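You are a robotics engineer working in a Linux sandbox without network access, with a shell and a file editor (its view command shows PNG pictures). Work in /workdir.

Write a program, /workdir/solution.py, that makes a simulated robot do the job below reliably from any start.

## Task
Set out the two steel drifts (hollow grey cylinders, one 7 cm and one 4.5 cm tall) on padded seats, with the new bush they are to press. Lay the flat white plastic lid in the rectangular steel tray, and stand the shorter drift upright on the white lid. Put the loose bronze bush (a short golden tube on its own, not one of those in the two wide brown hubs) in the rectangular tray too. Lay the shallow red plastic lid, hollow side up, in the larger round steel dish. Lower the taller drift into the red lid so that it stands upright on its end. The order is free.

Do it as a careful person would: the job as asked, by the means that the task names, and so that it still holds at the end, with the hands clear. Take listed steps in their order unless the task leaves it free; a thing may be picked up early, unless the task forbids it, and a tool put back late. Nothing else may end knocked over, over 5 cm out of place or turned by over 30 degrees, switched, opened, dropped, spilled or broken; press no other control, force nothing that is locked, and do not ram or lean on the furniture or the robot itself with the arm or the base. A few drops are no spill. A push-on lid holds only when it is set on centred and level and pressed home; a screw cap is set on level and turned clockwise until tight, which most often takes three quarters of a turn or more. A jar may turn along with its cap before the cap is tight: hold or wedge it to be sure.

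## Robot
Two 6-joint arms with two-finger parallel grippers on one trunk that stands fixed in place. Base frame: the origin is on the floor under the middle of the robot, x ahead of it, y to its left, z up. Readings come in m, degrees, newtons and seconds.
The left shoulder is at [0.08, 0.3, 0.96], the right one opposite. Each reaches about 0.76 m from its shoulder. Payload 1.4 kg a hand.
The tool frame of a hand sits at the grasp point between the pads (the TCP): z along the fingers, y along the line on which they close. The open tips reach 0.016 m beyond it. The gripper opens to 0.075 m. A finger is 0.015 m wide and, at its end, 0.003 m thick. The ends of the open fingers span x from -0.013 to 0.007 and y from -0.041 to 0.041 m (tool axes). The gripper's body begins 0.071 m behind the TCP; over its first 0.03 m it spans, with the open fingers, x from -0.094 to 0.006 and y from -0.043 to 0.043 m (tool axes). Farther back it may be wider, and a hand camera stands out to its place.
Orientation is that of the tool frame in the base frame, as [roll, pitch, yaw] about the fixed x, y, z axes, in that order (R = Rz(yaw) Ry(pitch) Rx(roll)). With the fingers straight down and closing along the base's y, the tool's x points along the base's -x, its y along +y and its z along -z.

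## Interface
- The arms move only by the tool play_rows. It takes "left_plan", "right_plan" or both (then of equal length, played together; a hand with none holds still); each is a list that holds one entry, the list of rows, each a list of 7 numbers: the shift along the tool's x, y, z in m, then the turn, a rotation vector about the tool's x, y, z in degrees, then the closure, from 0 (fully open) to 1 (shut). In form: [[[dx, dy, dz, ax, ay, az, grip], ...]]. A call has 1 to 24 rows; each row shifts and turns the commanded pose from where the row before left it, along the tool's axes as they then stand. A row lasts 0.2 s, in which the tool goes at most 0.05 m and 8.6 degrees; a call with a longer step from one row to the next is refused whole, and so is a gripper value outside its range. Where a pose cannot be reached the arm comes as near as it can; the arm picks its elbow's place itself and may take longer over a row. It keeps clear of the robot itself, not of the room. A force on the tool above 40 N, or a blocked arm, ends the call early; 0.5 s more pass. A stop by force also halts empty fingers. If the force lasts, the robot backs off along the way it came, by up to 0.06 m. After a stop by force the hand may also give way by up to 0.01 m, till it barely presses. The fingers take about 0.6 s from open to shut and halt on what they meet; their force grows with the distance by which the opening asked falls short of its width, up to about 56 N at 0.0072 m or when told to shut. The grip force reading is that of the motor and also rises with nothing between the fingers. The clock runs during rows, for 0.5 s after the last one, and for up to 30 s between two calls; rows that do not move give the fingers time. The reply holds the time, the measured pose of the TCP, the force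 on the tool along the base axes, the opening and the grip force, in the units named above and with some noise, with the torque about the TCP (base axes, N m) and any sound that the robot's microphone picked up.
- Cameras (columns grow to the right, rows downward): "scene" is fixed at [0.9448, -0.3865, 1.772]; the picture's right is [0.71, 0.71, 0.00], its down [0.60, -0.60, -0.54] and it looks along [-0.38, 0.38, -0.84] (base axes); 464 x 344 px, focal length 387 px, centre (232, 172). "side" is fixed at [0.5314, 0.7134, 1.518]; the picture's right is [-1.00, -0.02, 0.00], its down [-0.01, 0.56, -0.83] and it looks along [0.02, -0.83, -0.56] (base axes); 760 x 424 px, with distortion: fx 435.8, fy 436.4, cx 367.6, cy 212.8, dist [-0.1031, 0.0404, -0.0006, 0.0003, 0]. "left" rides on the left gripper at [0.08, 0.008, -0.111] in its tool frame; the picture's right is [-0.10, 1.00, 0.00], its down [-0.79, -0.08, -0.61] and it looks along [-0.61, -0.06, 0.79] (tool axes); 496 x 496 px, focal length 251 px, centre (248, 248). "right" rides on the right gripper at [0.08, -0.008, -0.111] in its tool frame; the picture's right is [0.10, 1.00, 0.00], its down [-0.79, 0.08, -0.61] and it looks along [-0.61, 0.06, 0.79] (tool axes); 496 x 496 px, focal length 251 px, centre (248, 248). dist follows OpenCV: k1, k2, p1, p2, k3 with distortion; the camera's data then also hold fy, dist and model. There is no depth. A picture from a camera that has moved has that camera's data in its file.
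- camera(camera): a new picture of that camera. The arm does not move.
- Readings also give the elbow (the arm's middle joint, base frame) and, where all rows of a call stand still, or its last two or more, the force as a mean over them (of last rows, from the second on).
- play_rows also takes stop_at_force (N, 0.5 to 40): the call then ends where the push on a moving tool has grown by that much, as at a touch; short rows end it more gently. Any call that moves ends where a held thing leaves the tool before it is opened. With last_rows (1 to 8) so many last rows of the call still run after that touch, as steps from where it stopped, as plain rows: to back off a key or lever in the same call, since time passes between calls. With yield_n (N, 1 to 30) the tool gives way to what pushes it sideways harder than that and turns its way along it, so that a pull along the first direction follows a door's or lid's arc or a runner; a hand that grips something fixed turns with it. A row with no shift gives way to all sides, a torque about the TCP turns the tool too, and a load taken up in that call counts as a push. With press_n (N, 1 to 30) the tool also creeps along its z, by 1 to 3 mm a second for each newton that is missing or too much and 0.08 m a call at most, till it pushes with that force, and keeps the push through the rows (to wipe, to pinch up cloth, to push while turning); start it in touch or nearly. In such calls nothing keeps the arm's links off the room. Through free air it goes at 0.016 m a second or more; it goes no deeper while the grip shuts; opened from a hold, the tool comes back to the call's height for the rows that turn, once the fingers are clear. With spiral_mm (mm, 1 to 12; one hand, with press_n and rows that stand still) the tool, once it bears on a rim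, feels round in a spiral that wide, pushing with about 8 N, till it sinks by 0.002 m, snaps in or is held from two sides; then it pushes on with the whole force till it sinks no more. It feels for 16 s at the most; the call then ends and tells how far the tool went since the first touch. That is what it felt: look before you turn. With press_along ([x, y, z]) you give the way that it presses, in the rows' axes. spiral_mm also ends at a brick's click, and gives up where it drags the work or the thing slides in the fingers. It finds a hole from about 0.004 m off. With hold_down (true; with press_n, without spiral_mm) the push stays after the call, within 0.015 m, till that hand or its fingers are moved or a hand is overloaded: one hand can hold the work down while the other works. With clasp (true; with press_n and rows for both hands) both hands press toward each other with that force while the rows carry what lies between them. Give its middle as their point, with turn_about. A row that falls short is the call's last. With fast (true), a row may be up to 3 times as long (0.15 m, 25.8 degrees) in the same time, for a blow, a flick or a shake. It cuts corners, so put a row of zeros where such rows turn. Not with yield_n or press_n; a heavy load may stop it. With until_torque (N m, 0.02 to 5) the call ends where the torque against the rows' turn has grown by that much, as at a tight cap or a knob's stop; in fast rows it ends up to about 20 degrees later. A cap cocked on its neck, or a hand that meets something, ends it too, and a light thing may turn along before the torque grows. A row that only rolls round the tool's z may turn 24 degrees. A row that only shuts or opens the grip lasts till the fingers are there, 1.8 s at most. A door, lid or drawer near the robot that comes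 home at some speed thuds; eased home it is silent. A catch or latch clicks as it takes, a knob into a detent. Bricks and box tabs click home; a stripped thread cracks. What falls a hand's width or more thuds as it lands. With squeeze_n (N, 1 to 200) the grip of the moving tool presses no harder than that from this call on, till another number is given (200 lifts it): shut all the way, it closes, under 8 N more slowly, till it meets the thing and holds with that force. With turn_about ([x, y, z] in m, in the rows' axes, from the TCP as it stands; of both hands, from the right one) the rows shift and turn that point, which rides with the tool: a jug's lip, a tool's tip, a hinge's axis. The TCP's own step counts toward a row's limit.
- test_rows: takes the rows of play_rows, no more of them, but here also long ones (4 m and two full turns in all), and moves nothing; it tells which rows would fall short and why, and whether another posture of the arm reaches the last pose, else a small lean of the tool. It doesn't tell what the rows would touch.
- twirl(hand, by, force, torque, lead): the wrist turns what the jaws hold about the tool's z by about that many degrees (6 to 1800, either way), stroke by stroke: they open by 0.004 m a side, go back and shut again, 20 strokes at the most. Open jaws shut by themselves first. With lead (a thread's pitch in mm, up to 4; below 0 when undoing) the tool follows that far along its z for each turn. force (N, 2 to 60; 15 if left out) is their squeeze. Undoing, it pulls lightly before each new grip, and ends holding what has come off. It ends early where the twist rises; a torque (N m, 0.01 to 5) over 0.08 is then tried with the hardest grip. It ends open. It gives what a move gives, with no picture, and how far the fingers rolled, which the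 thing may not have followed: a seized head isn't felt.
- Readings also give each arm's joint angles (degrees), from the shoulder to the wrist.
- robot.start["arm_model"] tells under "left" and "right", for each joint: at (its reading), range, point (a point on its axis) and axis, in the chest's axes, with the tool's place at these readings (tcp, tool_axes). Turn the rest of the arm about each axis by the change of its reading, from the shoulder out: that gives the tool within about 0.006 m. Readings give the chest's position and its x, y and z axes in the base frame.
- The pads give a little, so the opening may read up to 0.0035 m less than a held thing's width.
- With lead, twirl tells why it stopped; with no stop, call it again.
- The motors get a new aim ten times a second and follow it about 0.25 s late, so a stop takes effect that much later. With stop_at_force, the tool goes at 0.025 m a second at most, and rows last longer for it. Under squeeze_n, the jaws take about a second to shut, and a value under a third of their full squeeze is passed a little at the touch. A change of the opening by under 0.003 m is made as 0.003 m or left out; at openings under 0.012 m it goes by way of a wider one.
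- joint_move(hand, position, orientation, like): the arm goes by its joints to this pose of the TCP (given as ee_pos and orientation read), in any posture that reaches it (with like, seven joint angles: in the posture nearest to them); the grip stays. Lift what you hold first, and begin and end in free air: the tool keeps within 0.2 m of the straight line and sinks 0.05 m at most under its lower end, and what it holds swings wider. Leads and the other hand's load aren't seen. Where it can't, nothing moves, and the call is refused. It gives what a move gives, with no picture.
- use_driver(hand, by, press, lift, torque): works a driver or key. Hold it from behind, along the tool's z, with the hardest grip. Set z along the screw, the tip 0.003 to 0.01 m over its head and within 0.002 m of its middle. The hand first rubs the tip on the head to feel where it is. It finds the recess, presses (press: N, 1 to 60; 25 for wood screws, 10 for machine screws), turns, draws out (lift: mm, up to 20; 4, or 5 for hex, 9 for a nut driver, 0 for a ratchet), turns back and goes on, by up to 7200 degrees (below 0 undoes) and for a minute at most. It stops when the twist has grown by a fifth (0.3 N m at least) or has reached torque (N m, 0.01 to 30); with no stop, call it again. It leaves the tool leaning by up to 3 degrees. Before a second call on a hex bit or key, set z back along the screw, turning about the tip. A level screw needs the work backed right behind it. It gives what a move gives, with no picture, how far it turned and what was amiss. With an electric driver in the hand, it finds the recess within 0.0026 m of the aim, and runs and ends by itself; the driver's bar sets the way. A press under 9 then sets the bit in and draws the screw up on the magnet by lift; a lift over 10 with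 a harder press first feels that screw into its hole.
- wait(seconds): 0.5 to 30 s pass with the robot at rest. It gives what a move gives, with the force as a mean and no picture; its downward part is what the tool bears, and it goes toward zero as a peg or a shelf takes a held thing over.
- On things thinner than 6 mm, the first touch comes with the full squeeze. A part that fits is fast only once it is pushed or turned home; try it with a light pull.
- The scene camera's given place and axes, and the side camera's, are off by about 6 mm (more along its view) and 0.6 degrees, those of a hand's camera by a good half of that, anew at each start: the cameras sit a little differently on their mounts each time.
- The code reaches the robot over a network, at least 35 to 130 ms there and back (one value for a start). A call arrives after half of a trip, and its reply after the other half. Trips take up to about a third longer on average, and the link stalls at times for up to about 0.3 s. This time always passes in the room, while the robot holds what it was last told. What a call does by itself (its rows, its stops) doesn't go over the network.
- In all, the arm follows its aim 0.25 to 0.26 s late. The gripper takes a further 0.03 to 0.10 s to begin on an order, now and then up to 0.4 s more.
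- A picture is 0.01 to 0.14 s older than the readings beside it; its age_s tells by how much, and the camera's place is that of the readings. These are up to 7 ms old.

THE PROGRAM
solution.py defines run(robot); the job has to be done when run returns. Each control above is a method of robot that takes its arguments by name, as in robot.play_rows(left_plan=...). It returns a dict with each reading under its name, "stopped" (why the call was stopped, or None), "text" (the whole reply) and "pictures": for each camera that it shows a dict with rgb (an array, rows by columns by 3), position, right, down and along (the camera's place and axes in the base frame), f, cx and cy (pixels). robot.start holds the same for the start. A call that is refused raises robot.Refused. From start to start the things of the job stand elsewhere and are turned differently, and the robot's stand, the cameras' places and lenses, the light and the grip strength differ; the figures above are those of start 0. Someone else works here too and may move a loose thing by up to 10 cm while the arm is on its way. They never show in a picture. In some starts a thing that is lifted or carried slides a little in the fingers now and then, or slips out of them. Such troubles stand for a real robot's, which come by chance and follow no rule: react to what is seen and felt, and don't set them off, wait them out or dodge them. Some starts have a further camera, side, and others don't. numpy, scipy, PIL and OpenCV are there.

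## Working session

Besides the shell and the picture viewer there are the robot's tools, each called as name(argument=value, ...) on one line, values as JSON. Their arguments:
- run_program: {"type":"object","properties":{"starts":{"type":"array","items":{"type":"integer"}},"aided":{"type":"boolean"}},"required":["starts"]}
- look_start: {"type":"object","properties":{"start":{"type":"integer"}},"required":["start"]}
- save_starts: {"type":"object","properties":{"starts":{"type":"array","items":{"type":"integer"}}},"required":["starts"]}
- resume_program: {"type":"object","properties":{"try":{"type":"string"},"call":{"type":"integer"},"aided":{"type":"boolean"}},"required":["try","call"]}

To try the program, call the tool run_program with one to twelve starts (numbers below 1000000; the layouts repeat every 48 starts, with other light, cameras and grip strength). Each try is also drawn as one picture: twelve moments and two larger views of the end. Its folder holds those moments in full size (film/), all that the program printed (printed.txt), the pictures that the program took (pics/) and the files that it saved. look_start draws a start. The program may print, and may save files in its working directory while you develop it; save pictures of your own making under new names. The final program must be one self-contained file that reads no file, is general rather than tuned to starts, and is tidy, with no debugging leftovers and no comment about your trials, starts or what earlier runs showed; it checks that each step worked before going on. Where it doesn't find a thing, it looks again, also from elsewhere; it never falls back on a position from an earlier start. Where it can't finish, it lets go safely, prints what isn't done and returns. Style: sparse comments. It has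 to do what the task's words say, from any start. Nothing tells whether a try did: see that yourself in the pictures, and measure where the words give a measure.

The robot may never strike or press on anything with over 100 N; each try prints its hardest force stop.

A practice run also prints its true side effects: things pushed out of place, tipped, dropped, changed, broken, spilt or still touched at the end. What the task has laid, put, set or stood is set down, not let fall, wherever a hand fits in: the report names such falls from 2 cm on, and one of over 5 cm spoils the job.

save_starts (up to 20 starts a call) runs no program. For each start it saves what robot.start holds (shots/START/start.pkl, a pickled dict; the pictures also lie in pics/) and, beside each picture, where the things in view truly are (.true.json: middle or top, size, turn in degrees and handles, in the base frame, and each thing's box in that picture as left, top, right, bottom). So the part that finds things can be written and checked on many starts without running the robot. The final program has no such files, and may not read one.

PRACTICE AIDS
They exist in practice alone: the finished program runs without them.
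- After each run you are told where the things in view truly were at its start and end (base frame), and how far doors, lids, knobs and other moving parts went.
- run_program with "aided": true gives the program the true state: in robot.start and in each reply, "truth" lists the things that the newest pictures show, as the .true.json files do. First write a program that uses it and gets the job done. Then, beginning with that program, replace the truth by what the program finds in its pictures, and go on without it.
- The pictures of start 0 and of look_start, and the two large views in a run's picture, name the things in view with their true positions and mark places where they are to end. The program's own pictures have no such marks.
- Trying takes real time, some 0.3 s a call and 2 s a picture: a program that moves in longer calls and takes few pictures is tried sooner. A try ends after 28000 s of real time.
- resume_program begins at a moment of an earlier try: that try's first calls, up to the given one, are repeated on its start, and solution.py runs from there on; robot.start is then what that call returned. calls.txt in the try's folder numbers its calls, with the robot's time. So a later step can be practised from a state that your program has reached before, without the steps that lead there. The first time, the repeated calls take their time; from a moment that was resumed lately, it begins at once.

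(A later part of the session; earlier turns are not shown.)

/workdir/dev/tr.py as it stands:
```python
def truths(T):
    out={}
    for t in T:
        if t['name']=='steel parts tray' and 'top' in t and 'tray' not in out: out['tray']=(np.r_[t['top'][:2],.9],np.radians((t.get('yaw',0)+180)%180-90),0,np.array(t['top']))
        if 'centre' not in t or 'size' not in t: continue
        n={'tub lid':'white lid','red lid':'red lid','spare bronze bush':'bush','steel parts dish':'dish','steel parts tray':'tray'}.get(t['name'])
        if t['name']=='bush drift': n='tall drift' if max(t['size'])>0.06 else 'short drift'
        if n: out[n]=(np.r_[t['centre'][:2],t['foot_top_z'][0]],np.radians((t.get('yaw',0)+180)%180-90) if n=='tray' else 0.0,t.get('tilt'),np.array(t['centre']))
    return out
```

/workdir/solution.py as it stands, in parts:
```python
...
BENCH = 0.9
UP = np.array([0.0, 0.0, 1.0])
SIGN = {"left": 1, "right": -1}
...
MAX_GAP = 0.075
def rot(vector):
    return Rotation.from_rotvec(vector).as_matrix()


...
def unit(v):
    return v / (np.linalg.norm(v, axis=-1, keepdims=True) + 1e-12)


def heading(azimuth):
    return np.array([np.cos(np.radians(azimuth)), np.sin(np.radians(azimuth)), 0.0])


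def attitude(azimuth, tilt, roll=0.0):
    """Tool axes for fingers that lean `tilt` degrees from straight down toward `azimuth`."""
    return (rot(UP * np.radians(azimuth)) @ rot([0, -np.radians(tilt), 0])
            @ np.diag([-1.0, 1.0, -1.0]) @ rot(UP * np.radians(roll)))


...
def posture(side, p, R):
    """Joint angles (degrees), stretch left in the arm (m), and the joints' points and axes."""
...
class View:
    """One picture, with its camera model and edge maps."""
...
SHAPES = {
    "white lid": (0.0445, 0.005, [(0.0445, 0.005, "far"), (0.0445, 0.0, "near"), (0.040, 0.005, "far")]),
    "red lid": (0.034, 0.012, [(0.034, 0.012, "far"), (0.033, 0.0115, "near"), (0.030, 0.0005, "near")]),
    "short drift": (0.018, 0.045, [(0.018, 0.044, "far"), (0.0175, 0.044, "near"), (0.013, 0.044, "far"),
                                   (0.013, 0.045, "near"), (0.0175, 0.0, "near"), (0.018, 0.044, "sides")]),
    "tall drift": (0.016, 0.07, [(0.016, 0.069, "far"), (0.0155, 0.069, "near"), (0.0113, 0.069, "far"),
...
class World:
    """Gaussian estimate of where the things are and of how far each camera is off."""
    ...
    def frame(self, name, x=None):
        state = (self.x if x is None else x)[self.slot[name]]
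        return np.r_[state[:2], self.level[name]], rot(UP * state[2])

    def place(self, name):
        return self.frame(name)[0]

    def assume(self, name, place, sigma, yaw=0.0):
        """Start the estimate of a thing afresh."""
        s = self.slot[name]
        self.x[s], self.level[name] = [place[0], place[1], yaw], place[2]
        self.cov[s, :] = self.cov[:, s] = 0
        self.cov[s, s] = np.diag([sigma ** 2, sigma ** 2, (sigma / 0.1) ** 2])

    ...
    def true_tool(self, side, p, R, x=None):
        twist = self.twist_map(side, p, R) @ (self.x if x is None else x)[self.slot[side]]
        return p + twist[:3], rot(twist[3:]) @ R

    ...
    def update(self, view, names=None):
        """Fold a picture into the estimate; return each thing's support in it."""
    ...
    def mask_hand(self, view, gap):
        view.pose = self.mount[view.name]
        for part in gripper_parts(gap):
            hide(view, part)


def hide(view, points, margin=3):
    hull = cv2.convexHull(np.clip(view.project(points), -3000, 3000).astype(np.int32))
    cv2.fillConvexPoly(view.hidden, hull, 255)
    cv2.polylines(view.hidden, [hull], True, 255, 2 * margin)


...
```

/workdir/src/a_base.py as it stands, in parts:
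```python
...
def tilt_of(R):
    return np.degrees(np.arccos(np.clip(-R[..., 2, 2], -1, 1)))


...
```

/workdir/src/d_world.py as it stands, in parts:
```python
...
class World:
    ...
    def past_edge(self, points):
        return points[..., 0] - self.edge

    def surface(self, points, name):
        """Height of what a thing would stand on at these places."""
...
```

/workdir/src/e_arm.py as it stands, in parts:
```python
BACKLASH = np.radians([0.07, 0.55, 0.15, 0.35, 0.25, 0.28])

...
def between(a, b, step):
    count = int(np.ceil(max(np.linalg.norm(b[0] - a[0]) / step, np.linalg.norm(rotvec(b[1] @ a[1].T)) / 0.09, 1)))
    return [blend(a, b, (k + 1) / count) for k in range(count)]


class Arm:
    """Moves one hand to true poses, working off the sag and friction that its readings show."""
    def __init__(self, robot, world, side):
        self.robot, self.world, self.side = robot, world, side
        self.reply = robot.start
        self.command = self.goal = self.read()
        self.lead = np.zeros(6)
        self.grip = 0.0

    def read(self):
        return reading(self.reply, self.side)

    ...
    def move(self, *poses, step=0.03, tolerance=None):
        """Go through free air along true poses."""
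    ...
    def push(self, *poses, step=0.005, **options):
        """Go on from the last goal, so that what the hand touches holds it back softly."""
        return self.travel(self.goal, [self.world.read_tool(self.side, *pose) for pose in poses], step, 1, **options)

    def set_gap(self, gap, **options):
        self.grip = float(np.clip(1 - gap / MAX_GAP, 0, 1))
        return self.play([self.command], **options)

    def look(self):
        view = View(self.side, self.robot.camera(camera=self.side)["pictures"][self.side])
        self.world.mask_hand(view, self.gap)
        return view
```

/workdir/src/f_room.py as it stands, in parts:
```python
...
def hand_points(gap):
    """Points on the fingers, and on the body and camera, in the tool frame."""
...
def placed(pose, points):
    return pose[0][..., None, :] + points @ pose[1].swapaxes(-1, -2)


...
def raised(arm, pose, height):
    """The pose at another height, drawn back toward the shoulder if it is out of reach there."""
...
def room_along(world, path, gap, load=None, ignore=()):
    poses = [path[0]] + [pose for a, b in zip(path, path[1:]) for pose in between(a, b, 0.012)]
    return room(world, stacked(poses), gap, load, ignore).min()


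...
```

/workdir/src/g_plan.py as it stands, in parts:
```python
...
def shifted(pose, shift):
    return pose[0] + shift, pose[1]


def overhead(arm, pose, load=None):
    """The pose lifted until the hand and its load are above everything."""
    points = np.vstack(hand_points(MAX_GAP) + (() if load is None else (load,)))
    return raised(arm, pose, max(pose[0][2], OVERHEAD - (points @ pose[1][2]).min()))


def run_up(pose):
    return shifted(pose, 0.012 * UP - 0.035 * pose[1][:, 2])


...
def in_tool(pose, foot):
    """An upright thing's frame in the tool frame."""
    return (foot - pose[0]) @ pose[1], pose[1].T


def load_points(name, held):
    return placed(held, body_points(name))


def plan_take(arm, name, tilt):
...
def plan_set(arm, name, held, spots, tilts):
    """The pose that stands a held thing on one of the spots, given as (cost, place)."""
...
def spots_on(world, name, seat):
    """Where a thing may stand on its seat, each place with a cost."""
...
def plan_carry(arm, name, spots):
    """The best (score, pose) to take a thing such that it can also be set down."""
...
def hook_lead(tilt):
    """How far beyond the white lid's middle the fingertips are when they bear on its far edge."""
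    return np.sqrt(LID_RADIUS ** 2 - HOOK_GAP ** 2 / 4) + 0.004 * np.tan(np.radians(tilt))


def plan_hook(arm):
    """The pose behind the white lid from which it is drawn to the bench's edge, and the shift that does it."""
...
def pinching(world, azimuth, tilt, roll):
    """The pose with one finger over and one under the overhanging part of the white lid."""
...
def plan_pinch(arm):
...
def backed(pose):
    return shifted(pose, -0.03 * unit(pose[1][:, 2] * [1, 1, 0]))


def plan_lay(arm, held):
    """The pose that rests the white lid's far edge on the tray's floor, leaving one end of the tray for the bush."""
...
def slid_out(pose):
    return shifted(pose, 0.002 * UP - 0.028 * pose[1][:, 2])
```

```bash
cd /workdir; cat > src/j_moves.py <<'EOF'
class Setback(Exception):
    """A step did not work; the things must be looked for again."""


class Handler(Watcher):
    """The single moves: taking, carrying and setting down."""

    def cross(self, arm, target):
        """Bring the hand over a pose, no higher than the things on the way require."""
        start, load = arm.pose(), self.load(arm)
        points = np.vstack(hand_points(MAX_GAP) + (() if load is None else (load,)))
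        line = [start] + between(start, target, 0.03)
        for level in BENCH + np.arange(0.02, 0.125, 0.01):
            path = [raised(arm, (p, R), max(p[2], level - (points @ R[2]).min())) for p, R in line]
            if room_along(self.world, path, arm.gap, load) > 0.015:
                break
        self.go(arm, *path, step=0.031)

    def go(self, arm, *poses, **options):
        if not arm.move(*poses, **options):
            raise Setback("the hand was stopped")
        self.check_hold(arm)

    def bear_down(self, arm, pose, give):
        """Lower the hand from about this pose until something holds it up by `give`."""
        for depth in np.arange(give - 0.002, give + 0.016, 0.003):
            arm.push(shifted(pose, -depth * UP), step=0.004)
            if arm.read()[0][2] - arm.goal[0][2] > give:
                return

    def check_hold(self, arm):
        if arm.holds and not 0.6 * arm.holds.width - 0.001 < arm.gap < arm.holds.width + 0.005:
            raise Setback(f"the {arm.holds.name} is not between the fingers")

    def grasp(self, arm, name, width, squeeze):
        foot = self.world.place(name)
        arm.set_gap(0, squeeze_n=squeeze)
        origin, axes = in_tool(arm.pose(), foot)
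        del self.world.level[name]
        arm.holds = Hold(name, width, (origin * [1, 0, 1], axes))
        self.check_hold(arm)

    def release(self, arm, gap, foot):
        name, arm.holds = arm.holds.name, None
        arm.set_gap(gap)
        self.world.assume(name, np.r_[foot[:2], self.world.surface(foot, name)], 0.005)

    def take(self, arm, name, pose):
        grip, tilt = GRIPS[name], tilt_of(pose[1])
        arm.set_gap(grip.take, squeeze_n=200)
        self.cross(arm, shifted(run_up(pose), 0.04 * UP))
        self.confirm(arm, name)
        score, pose = plan_take(arm, name, tilt)
        if score < -0.003:
            raise Setback(f"no room to take the {name}")
        foot = self.world.place(name)
        self.cross(arm, run_up(pose))
        self.go(arm, run_up(pose), step=0.015, tolerance=0.002)
        self.confirm(arm, name)
        pose = shifted(pose, self.world.place(name) - foot)
        self.go(arm, shifted(pose, 0.003 * UP), step=0.01, tolerance=0.0015)
        self.go(arm, pose, step=0.01)
        self.grasp(arm, name, 2 * SHAPES[name][0], grip.squeeze)
        self.go(arm, raised(arm, pose, pose[0][2] + 0.025), step=0.006, tolerance=0.004)
        self.watch(arm)

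    def set_down(self, arm, spots):
        """Stand what the hand holds on one of the places that `spots()` gives."""
        name = arm.holds.name
        grip = GRIPS[name]

        def plan():
            level = tilt_of(arm.pose()[1]) + np.degrees(np.arcsin(arm.pose()[1][:, 1] @ np.cross(UP, arm.pose()[1] @ arm.holds.frame[1][:, 2])))
            tilts = level + np.arange(-grip.lean, grip.lean + 1, 3)
            score, pose = plan_set(arm, name, arm.holds.frame, spots(), tilts)
            self.note("plan", name, score, pose)
            if score < -0.006:
                raise Setback(f"no room to set the {name} down")
            return pose

        self.cross(arm, shifted(plan(), 0.015 * UP))
        self.watch(arm)
        pose = plan()
        self.cross(arm, shifted(pose, 0.015 * UP))
        self.go(arm, shifted(pose, 0.015 * UP), step=0.01, tolerance=0.002)
        self.watch(arm)
        self.go(arm, shifted(pose, 0.004 * UP), step=0.005, tolerance=0.002)
        foot = placed(pose, self.load(arm)).min(0)[2] - self.world.surface(placed(pose, arm.holds.frame[0][None])[0], name)
        if foot < 0.003:
            self.bear_down(arm, pose, 0.012 if "drift" in name else 0.005)
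        else:
            self.go(arm, pose, step=0.005)
        self.release(arm, grip.leave, placed(arm.pose(), arm.holds.frame[0][None])[0])
        self.go(arm, pose, run_up(pose), overhead(arm, run_up(pose)), step=0.01)
        self.confirm(arm, name)

    def draw_to_edge(self, arm):
        """Hook the white lid from behind and draw it until it overhangs the bench."""
        arm.set_gap(HOOK_GAP, squeeze_n=200)
        self.cross(arm, shifted(plan_hook(arm)[1], 0.06 * UP))
        self.confirm(arm, "white lid")
        score, pose, way = plan_hook(arm)
        if score < -0.002:
            raise Setback("no room to draw the white lid to the edge")
        lid = self.world.place("white lid")
        self.cross(arm, shifted(pose, 0.02 * UP))
        self.go(arm, shifted(pose, 0.02 * UP), step=0.015, tolerance=0.002)
        self.confirm(arm, "white lid")
        pose = shifted(pose, self.world.place("white lid") - lid)
        self.go(arm, shifted(pose, 0.008 * UP), step=0.005, tolerance=0.002)
        self.bear_down(arm, pose, 0.005)
        pressed, back, drawn = self.world.true_tool(arm.side, *arm.goal), unit(way), 0.0
        for _ in range(4):
            p, R = arm.pose()
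            lid = p + R @ TIP + hook_lead(tilt_of(R)) * back
            left = (self.world.past_edge(lid) - LID_INSET - 0.002) / -back[0]
            if left < 0.002:
                break
            drawn += left
            arm.push(shifted(pressed, drawn * back))
        arm.push((p - 0.004 * back + 0.003 * UP, R))
        self.go(arm, (p - 0.008 * back + 0.03 * UP, R), step=0.01)
        self.world.assume("white lid", np.r_[lid[:2], BENCH], 0.005)
        self.cross(arm, (lid * [1, 1, 0] - 0.07 * heading(0) + (BENCH + 0.08) * UP, attitude(0, 50)))
        self.confirm(arm, "white lid")

    def pinch(self, arm):
        """Take the white lid by its overhang."""
        score, pose = plan_pinch(arm)
        self.note("pinch", score, pose)
        if score < 0:
            raise Setback("no room to pinch the white lid")
        arm.set_gap(PINCH_GAP, squeeze_n=200)
        self.cross(arm, shifted(backed(pose), 0.05 * UP))
        self.confirm(arm, "white lid")
        R = pose[1]
        pose = pinching(self.world, np.degrees(np.arctan2(R[1, 2], R[0, 2])), tilt_of(R), 90 * np.sign(R[2, 1]))
        self.go(arm, backed(pose), step=0.015, tolerance=0.003)
        self.go(arm, pose, step=0.008, tolerance=0.002)
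        self.grasp(arm, "white lid", SHAPES["white lid"][1], 40)
        up = np.sign(R[2, 1])
        arm.holds = arm.holds._replace(frame=(np.array([0, -up * 0.0025, arm.holds.frame[0][2]]), rot([-up * np.pi / 2, 0, 0])))
        self.go(arm, shifted(pose, 0.035 * UP), step=0.008)

    def lay(self, arm):
        """Rest the white lid's far edge in the tray and let it slip off the lower finger."""
        self.cross(arm, shifted(plan_lay(arm, arm.holds.frame)[1], 0.03 * UP))
        self.watch(arm)
        score, pose = plan_lay(arm, arm.holds.frame)
        self.note("lay", score, pose)
        if score < -0.004:
            raise Setback("no room to lay the white lid in the tray")
        self.cross(arm, shifted(pose, 0.03 * UP))
        self.go(arm, shifted(pose, 0.008 * UP), step=0.01, tolerance=0.002)
        self.bear_down(arm, pose, 0.004)
        p, R = arm.pose()
        self.release(arm, SLIP_GAP, p + R @ arm.holds.frame[0] + LID_RADIUS * (R[:, 2] - unit(R[:, 2] * [1, 1, 0])))
        self.go(arm, slid_out((p, R)), step=0.003)
        self.go(arm, overhead(arm, slid_out((p, R))), step=0.015)
        self.confirm(arm, "white lid")


EOF
python3 - <<'EOF'
s=open('/workdir/src/e_arm.py').read()
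s=s.replace("        self.grip = 0.0\n","        self.grip = 0.0\n        self.holds = None\n")
s=s.replace("BACKLASH =",'Hold = namedtuple("Hold", "name width frame")\nBACKLASH =')
s=s[:s.index("    def look(self)")].rstrip()+"\n\n\n"
open('/workdir/src/e_arm.py','w').write(s)
EOF
cat > src/i_watch.py <<'EOF'
class Watcher:
    """Keeps the estimate of the world up to date from the cameras."""

    def __init__(self, robot):
        self.robot, self.world = robot, World(robot.start)
        self.arms = {side: Arm(robot, self.world, side) for side in SIGN}

    def note(self, *a):
        pass

    def load(self, arm):
        return load_points(arm.holds.name, arm.holds.frame) if arm.holds else None

    def picture(self, arm):
        view = View(arm.side, self.robot.camera(camera=arm.side)["pictures"][arm.side])
        self.world.mask_hand(view, arm.gap)
        if arm.holds:
            hide(view, self.load(arm), 6)
        return view

    def watch(self, arm):
        return self.world.update(self.picture(arm))

    def confirm(self, arm, name):
        self.watch(arm)


EOF
cat > dev/xl.py <<'EOF'
import pickle
np.set_printoptions(precision=4, suppress=True, linewidth=200)
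def say(*a): print(*a,file=open('out.txt','a'))
LOG=[]; TRUTH={}; MOVES=[]; J=[]; FRESH={}
class Spy:
    def __init__(s,robot): s.r=robot; s.start=robot.start; s.Refused=robot.Refused; s.rd={k:v for k,v in robot.start.items() if k not in('pictures','text','truth','arm_model')}; TRUTH.update(truths(robot.start.get('truth',[]))); s.n=0
    def camera(s,**k):
        r=s.r.camera(**k); s.n+=1; r['rd']=dict(s.rd); r.pop('text',0); FRESH.clear(); FRESH.update(truths(r.get('truth',[]))); TRUTH.update(FRESH)
        if J: w=J[0].world; r['state']=dict(x=w.x.copy(),cov=w.cov.copy(),level=dict(w.level),holds={k:tuple(a.holds) if a.holds else None for k,a in J[0].arms.items()},last=dict(w.last_seen))
        r['known']=dict(TRUTH); LOG.append((s.n,k['camera'],r)); return r
    def play_rows(s,**k):
        r=s.r.play_rows(**k); s.n+=1; s.rd={a:v for a,v in r.items() if a not in('pictures','text','truth')}
        if r['stopped']: say('   STOP',s.n,r['stopped'][:140])
        x=[l for l in r['text'].split('\n') if not l.startswith(('left','right','chest','time','stop','truth')) and l.strip()]
        if x: say('   TEXT',s.n,str(x)[:200])
        return r
    def test_rows(s,**k): s.n+=1; return s.r.test_rows(**k)
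    def dump(s): pickle.dump((s.start,LOG,MOVES),open('log.pkl','wb'))
_play=Arm.play
def play(s,poses,**o):
    ok=_play(s,poses,**o); MOVES.append((s.robot.n,s.side,s.command,s.goal,s.read(),s.pose(),s.reply[s.side+'_force'],s.gap)); return ok
Arm.play=play
def brief(x):
    if isinstance(x,tuple) and len(x)==2 and np.shape(x[1])==(3,3): return '%s az%.0f t%.0f'%(np.round(x[0],3),np.degrees(np.arctan2(x[1][1,2],x[1][0,2])),tilt_of(x[1]))
    if isinstance(x,float): return '%.4f'%x
    return x
def note(s,*a): say('#%d'%s.robot.n,*map(brief,a))
Watcher.note=note
def show(a,tag=''):
    p,R=a.pose(); q,Q=a.read(); L=a.reply
    say(f"  {tag} #{a.robot.n} {a.side[0]}",p,'t%.1f'%tilt_of(R),'err',np.round((q-a.goal[0])*1e3),'F',np.round(L[a.side+'_force']),'gap',a.gap,L[a.side+'_finger_force'],'slack %.0f/%.0f'%(posture(a.side,q,Q)[1]*1e3,posture(a.side,p,R)[1]*1e3))
def wrap(cls,name):
    f=getattr(cls,name)
    def g(s,arm,*a,**k):
        try: return f(s,arm,*a,**k)
        finally: show(arm,name)
    setattr(cls,name,g)
for n in ('grasp','release','bear_down'): wrap(Handler,n)
EOF
cat > dev/e8.py <<'EOF'
SEATS={'white lid':'tray','bush':'tray','short drift':'white lid','red lid':'dish','tall drift':'red lid'}
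class Aided(Handler):
    def fix(s):
        w=s.world; held=[a.holds.name for a in s.arms.values() if a.holds]
        for n,t in FRESH.items():
            if n not in held: w.assume(n,np.r_[t[0][:2],w.surface(t[0],n)],0.0006,t[1])
    def watch(s,arm):
        v=s.picture(arm); s.fix(); f=s.world.update(v); x=''
        if arm.holds and arm.holds.name in FRESH:
            n=arm.holds.name; p,R=arm.pose(); c=(TRUTH[n][3]-p)@R-(arm.holds.frame[0]+arm.holds.frame[1][:,2]*SHAPES[n][1]/2); x='held off %s tilt %s'%(np.round(c*1e3),TRUTH[n][2])
        say('   see',s.robot.n,' '.join('%s%.2f/%d'%(k[:2],*v) for k,v in f.items()),'d',np.round((arm.pose()[0]-arm.read()[0])*1e3),x)
def run(robot):
    r=Spy(robot); j=Aided(r); J.append(j); w=j.world
    FRESH.update({k:TRUTH[k] for k in SHAPES if k in TRUTH}); j.fix(); w.edge=w.place('tray')[0]-.2
    home={}
    try:
        for side,a in j.arms.items():
            p,R=a.pose(); home[side]=(p+[-.03,0,.18],attitude(0,40))
            a.move((p+[-.03,0,.09],attitude(0,10)),home[side],(np.array([w.edge-.03,.19*SIGN[side],1.07]),attitude(-8*SIGN[side],35)))
            j.watch(a); a.move(home[side])
        for n,seat in SEATS.items():
            a=j.arms['left' if n in('red lid','tall drift') else 'right']
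            for k in range(2):
              try:
                if n=='white lid':
                    if w.past_edge(w.place(n))>.022: j.draw_to_edge(a)
                    say('inset',w.past_edge(w.place(n))); j.pinch(a); j.lay(a)
                else:
                    sc,pose=plan_carry(a,n,spots_on(w,n,seat)); j.note('CARRY',n,sc,pose)
                    j.take(a,n,pose); j.set_down(a,lambda:spots_on(w,n,seat))
                say('DONE',n,TRUTH[n][3]-TRUTH[seat][0],TRUTH[n][2],w.seat(n)); break
              except Setback as e:
                say('SETBACK',r.n,e); show(a); j.picture(a); r.camera(camera='scene'); a.holds=None; a.set_gap(.075); j.cross(a,home[a.side]); r.camera(camera='scene'); j.fix(); say(TRUTH[n])
                if TRUTH[n][2]>20 or n not in w.level: break
            if n in('short drift','tall drift'): j.cross(a,home[a.side])
        r.camera(camera='scene')
    finally: r.dump()
EOF
cat > dev/mk.sh <<'EOF'
#!/bin/bash
cd /workdir
cat src/[a-j]_*.py dev/tr.py dev/xl.py $1 > solution.py
EOF
dev/mk.sh dev/e8.py; python3 -c "import solution"
```

```text
(no output)
```

run_program(starts=[2], aided=true)

```text
start 2: the program ran to its end; ended at 224 s after 168 calls; force stops 0; side effects: none; picture: runs/014_start2/film.png
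truly, at the start (base frame, m): tub lid middle [0.532, -0.215, 0.902], turned 169.0 degrees; steel parts tray top [0.68, -0.13, 0.902], turned -90.0 degrees; bush drift middle [0.539, 0.015, 0.922], turned -141.0 degrees; spare bronze bush middle [0.54, -0.13, 0.91], turned -90.0 degrees; red lid middle [0.527, 0.284, 0.906], turned 6.0 degrees; dish top [0.68, 0.09, 0.914], turned -90.0 degrees; bush drift middle [0.533, 0.076, 0.935], turned 164.0 degrees; red lid top [0.527, 0.284, 0.904], turned 6.0 degrees; hex key middle [0.654, -0.484, 0.902], turned -175.0 degrees; steel parts tray middle [0.68, -0.13, 0.928], turned -90.0 degrees; steel parts dish middle [0.68, 0.09, 0.921], turned -90.0 degrees; ring pliers middle [0.794, -0.478, 0.906], turned -90.0 degrees; pliers handle middle [0.781, -0.526, 0.906], turned to -0.0 degrees (shut 0.0, open 24.0); funnel middle [0.83, 0.19, 0.962], turned -90.0 degrees
truly, at the end (base frame, m): tub lid middle [0.692, -0.104, 0.906], turned 166.0 degrees; steel parts tray top [0.68, -0.13, 0.902], turned -90.0 degrees; bush drift middle [0.699, -0.101, 0.931], turned 177.0 degrees; spare bronze bush middle [0.692, -0.178, 0.914], turned -118.0 degrees; red lid middle [0.678, 0.09, 0.92], turned -7.0 degrees; dish top [0.68, 0.09, 0.914], turned -90.0 degrees; bush drift middle [0.682, 0.093, 0.953], turned 172.0 degrees; red lid top [0.678, 0.09, 0.918], turned -7.0 degrees; steel parts tray middle [0.68, -0.13, 0.928], turned -90.0 degrees; hex key middle [0.654, -0.484, 0.902], turned -175.0 degrees; steel parts dish middle [0.68, 0.09, 0.921], turned -90.0 degrees
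truly, parts that move: pliers handle turns from 0 (shut) to 24 (open) degrees: -0 at the start, -0 to -0 on the way, -0 at the end; test key slides from 0 (shut) to 2 (open) mm: -0 at the start, -0 to -0 on the way, -0 at the end; tester on key slides from 0 (shut) to 2 (open) mm: -0 at the start, -0 to -0 on the way, -0 at the end
```

```bash
cd /workdir; cat runs/014*/out.txt | cut -c1-150
```

```text
   see 2 wh0.46/16 re0.78/58 sh0.83/82 ta0.69/94 bu0.50/58 di0.46/120 tr0.56/152 d [-0.  1.  1.] 
   see 5 wh0.59/75 sh0.64/82 ta0.64/94 bu0.81/58 di0.45/71 tr0.62/142 d [  4.  -5. -12.] 
   see 9 wh0.54/62 bu0.78/58 di0.50/20 tr0.56/155 d [  4.  -1. -17.] 
   see 15 wh0.56/78 bu0.66/52 tr0.43/138 d [  0.  -2. -17.] 
  bear_down #20 r [ 0.5734 -0.215   0.9132] t46.2 err [ 0. -0.  7.] F [-3. -0.  5.] gap 0.0499 0.1 slack 139/127
   see 26 wh0.53/75 sh0.33/62 bu0.42/58 di0.59/81 tr0.46/147 d [  4.  -5. -17.] 
inset 0.023504541717638883
#26 pinch 0.0096 [ 0.463 -0.218  0.903] az0 t72
   see 29 wh0.65/55 bu0.57/58 tr0.53/102 d [ 10.   2. -26.] 
  grasp #33 r [ 0.47   -0.217   0.9201] t75.6 err [ 6.  1. 17.] F [-1.  0. -1.] gap 0.0043 32.7 slack 368/355
   see 36 tr0.65/98 d [  9.   3. -29.] held off [ -4.   2. -10.] tilt 39
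#36 lay 0.0092 [ 0.674 -0.103  0.956] az0 t52
  bear_down #43 r [ 0.6749 -0.1027  0.9625] t53.1 err [1. 0. 8.] F [1. 1. 2.] gap 0.0043 32.9 slack 79/63
  release #44 r [ 0.6747 -0.1027  0.9615] t52.9 err [1. 0. 7.] F [-4. -1. -0.] gap 0.0124 0.1 slack 79/63
   see 47 tr0.62/130 wh0.56/76 d [  9.   3. -29.] 
DONE white lid [0.012 0.026 0.006] 0 tray
#47 CARRY bush 0.0108 [ 0.534 -0.132  0.923] az20 t49
   see 51 sh0.59/81 ta0.37/94 di0.55/84 tr0.59/155 bu0.72/58 d [  7.  -4. -20.] 
   see 55 sh0.30/81 ta0.40/94 di0.52/47 tr0.40/127 bu0.49/58 d [  6.  -4. -18.] 
  grasp #60 r [ 0.534  -0.1322  0.9251] t49.4 err [-0. -0.  2.] F [-1. -0.  2.] gap 0.0264 20.6 slack 168/153
   see 63 sh0.41/82 ta0.54/69 di0.51/72 tr0.69/102 d [  5.  -3. -19.] held off [ 1.  0. -1.] tilt 0
#63 plan bush 0.0107 [ 0.684 -0.174  0.929] az-14 t49
   see 65 tr0.69/102 wh0.54/56 d [  4.   1. -20.] held off [-3. -1. -4.] tilt 1
#65 plan bush 0.0107 [ 0.684 -0.174  0.929] az-14 t49
   see 70 tr0.63/79 d [  2.   1. -18.] held off [ 0. -4. -1.] tilt 0
  bear_down #74 r [ 0.6887 -0.1713  0.9285] t50.8 err [4. 2. 6.] F [ 1.  1. -0.] gap 0.0264 21.0 slack 31/15
  release #75 r [ 0.6864 -0.1719  0.9282] t50.3 err [2. 2. 5.] F [-0.  0. -1.] gap 0.0357 0.2 slack 31/15
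   see 77 tr0.65/119 wh0.60/50 bu0.62/46 d [  4.  -3. -17.] 
DONE bush [ 0.012 -0.048  0.014] 0 tray
#77 CARRY short drift 0.0106 [0.537 0.012 0.938] az58 t52
   see 80 re0.66/60 ta0.43/84 di0.52/119 tr0.49/54 sh0.72/81 d [  8.  -5. -20.] 
   see 83 re0.66/50 ta0.50/77 di0.46/86 tr0.58/50 sh0.47/81 d [  8.  -5. -21.] 
  grasp #87 r [0.5381 0.0129 0.9382] t52.5 err [1. 1. 1.] F [ 0. -1.  2.] gap 0.035 53.3 slack 95/82
   see 90 re0.61/59 ta0.65/20 di0.59/65 tr0.63/35 d [  7.  -5. -23.] held off [0. 0. 2.] tilt 1
#90 plan short drift 0.0117 [ 0.69  -0.105  0.947] az17 t53
   see 92 di0.59/64 tr0.78/87 wh0.59/61 bu0.82/49 d [  6.  -1. -23.] held off [ 0.  0. -2.] tilt 1
#92 plan short drift 0.0118 [ 0.69  -0.105  0.947] az17 t53
   see 95 di0.84/11 tr0.45/80 d [  5.  -1. -22.] held off [ 1.  1. -1.] tilt 1
  bear_down #101 r [ 0.6967 -0.1031  0.948 ] t55.2 err [ 6.  1. 14.] F [ 6.  2. -0.] gap 0.035 53.4 slack 31/16
  release #102 r [ 0.6966 -0.1032  0.9479] t55.2 err [ 6.  1. 14.] F [ 4.  1. -1.] gap 0.0601 0.0 slack 31/16
   see 104 di0.54/56 tr0.60/130 wh0.63/39 bu0.76/50 sh0.71/81 d [  6.  -2. -21.] 
DONE short drift [0.007 0.003 0.027] 0 white lid
#105 CARRY red lid 0.0107 [0.522 0.284 0.919] az-2 t43
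   see 108 ta0.55/31 di0.69/88 tr0.73/61 sh0.38/28 re0.80/57 d [-1.  1.  0.] 
   see 111 ta0.52/36 di0.67/63 tr0.77/55 sh0.44/17 re0.76/57 d [-1. -1.  0.] 
  grasp #116 l [0.5252 0.2855 0.9215] t43.7 err [3. 1. 3.] F [-1.  0.  1.] gap 0.0648 8.6 slack 165/164
   see 119 di0.72/72 tr0.81/50 d [-2. -1. -1.] held off [ 1.  1. -0.] tilt 2
#119 plan red lid 0.0110 [0.676 0.091 0.939] az-19 t50
   see 121 di0.66/112 tr0.74/87 sh0.41/53 d [ 1.  2. -3.] held off [-0.  1. -1.] tilt 7
#121 plan red lid 0.0110 [0.676 0.091 0.939] az-19 t50
   see 125 di0.65/68 tr0.66/82 d [ 1.  2. -3.] held off [-0. -0. -1.] tilt 7
  bear_down #132 l [0.6762 0.0915 0.9376] t50.4 err [-0.  0.  8.] F [ 4. -1.  1.] gap 0.0635 7.9 slack 17/16
  release #133 l [0.6763 0.0918 0.9373] t50.4 err [-0.  1.  8.] F [-0.  1.  0.] gap 0.075 0.0 slack 18/16
   see 135 di0.65/119 tr0.71/108 sh0.35/53 re0.72/46 d [ 1.  1. -2.] 
DONE red lid [-0.003  0.001  0.02 ] 0 dish
#135 CARRY tall drift 0.0117 [0.529 0.078 0.958] az-25 t55
   see 138 di0.58/98 tr0.66/171 sh0.35/57 re0.61/27 ta0.54/93 d [-0.  1. -3.] 
   see 142 di0.54/76 tr0.63/153 sh0.56/51 re0.49/9 ta0.41/93 d [-1. -0. -3.] 
  grasp #149 l [0.5289 0.0787 0.9575] t55.1 err [-0.  1. -1.] F [ 0. -1.  2.] gap 0.031 53.7 slack 147/148
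   see 154 di0.63/70 tr0.63/129 sh0.49/50 re0.34/9 d [-2.  1. -6.] held off [-2.  2.  1.] tilt 0
#154 plan tall drift 0.0119 [0.672 0.093 0.976] az-19 t55
   see 156 di0.73/87 tr0.69/88 bu0.49/23 sh0.50/57 re0.48/50 d [-0. -2. -5.] held off [1. 1. 0.] tilt 1
#156 plan tall drift 0.0119 [0.672 0.093 0.976] az-19 t55
   see 159 di0.66/102 tr0.74/86 sh0.36/52 re0.65/38 d [-1. -2. -6.] held off [0. 0. 1.] tilt 0
  bear_down #163 l [0.6747 0.0934 0.9756] t57.1 err [ 2.  1. 13.] F [ 2. -0. -3.] gap 0.031 53.7 slack 31/30
  release #164 l [0.6789 0.0921 0.9821] t58.8 err [ 7. -1. 20.] F [ 5. -2. -1.] gap 0.0598 0.1 slack 31/30
   see 166 di0.62/102 tr0.71/95 bu0.50/37 sh0.40/57 re0.62/51 ta0.40/93 d [-0. -2. -4.] 
DONE tall drift [0.004 0.003 0.039] 0 red lid
```

```bash
cd /workdir && wc -l src/* dev/*.py
```

```text
   83 src/a_base.py
   81 src/b_view.py
  126 src/c_shapes.py
  228 src/d_world.py
   87 src/e_arm.py
  107 src/f_room.py
  199 src/g_plan.py
   27 src/i_watch.py
  162 src/j_moves.py
   17 dev/crop.py
   22 dev/dims.py
   27 dev/e1.py
   12 dev/e2.py
   14 dev/e3.py
   17 dev/e4.py
   20 dev/e5.py
   19 dev/e6.py
   37 dev/e7.py
   37 dev/e8.py
   11 dev/fing.py
   42 dev/fing2.py
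    8 dev/fric.py
   35 dev/geo.py
   50 dev/kin.py
   20 dev/load.py
   12 dev/mont.py
   10 dev/pm.py
   71 dev/posefit.py
   16 dev/summ.py
    5 dev/t.py
    9 dev/tr.py
   38 dev/xl.py
   39 dev/xlib.py
 1688 total
```

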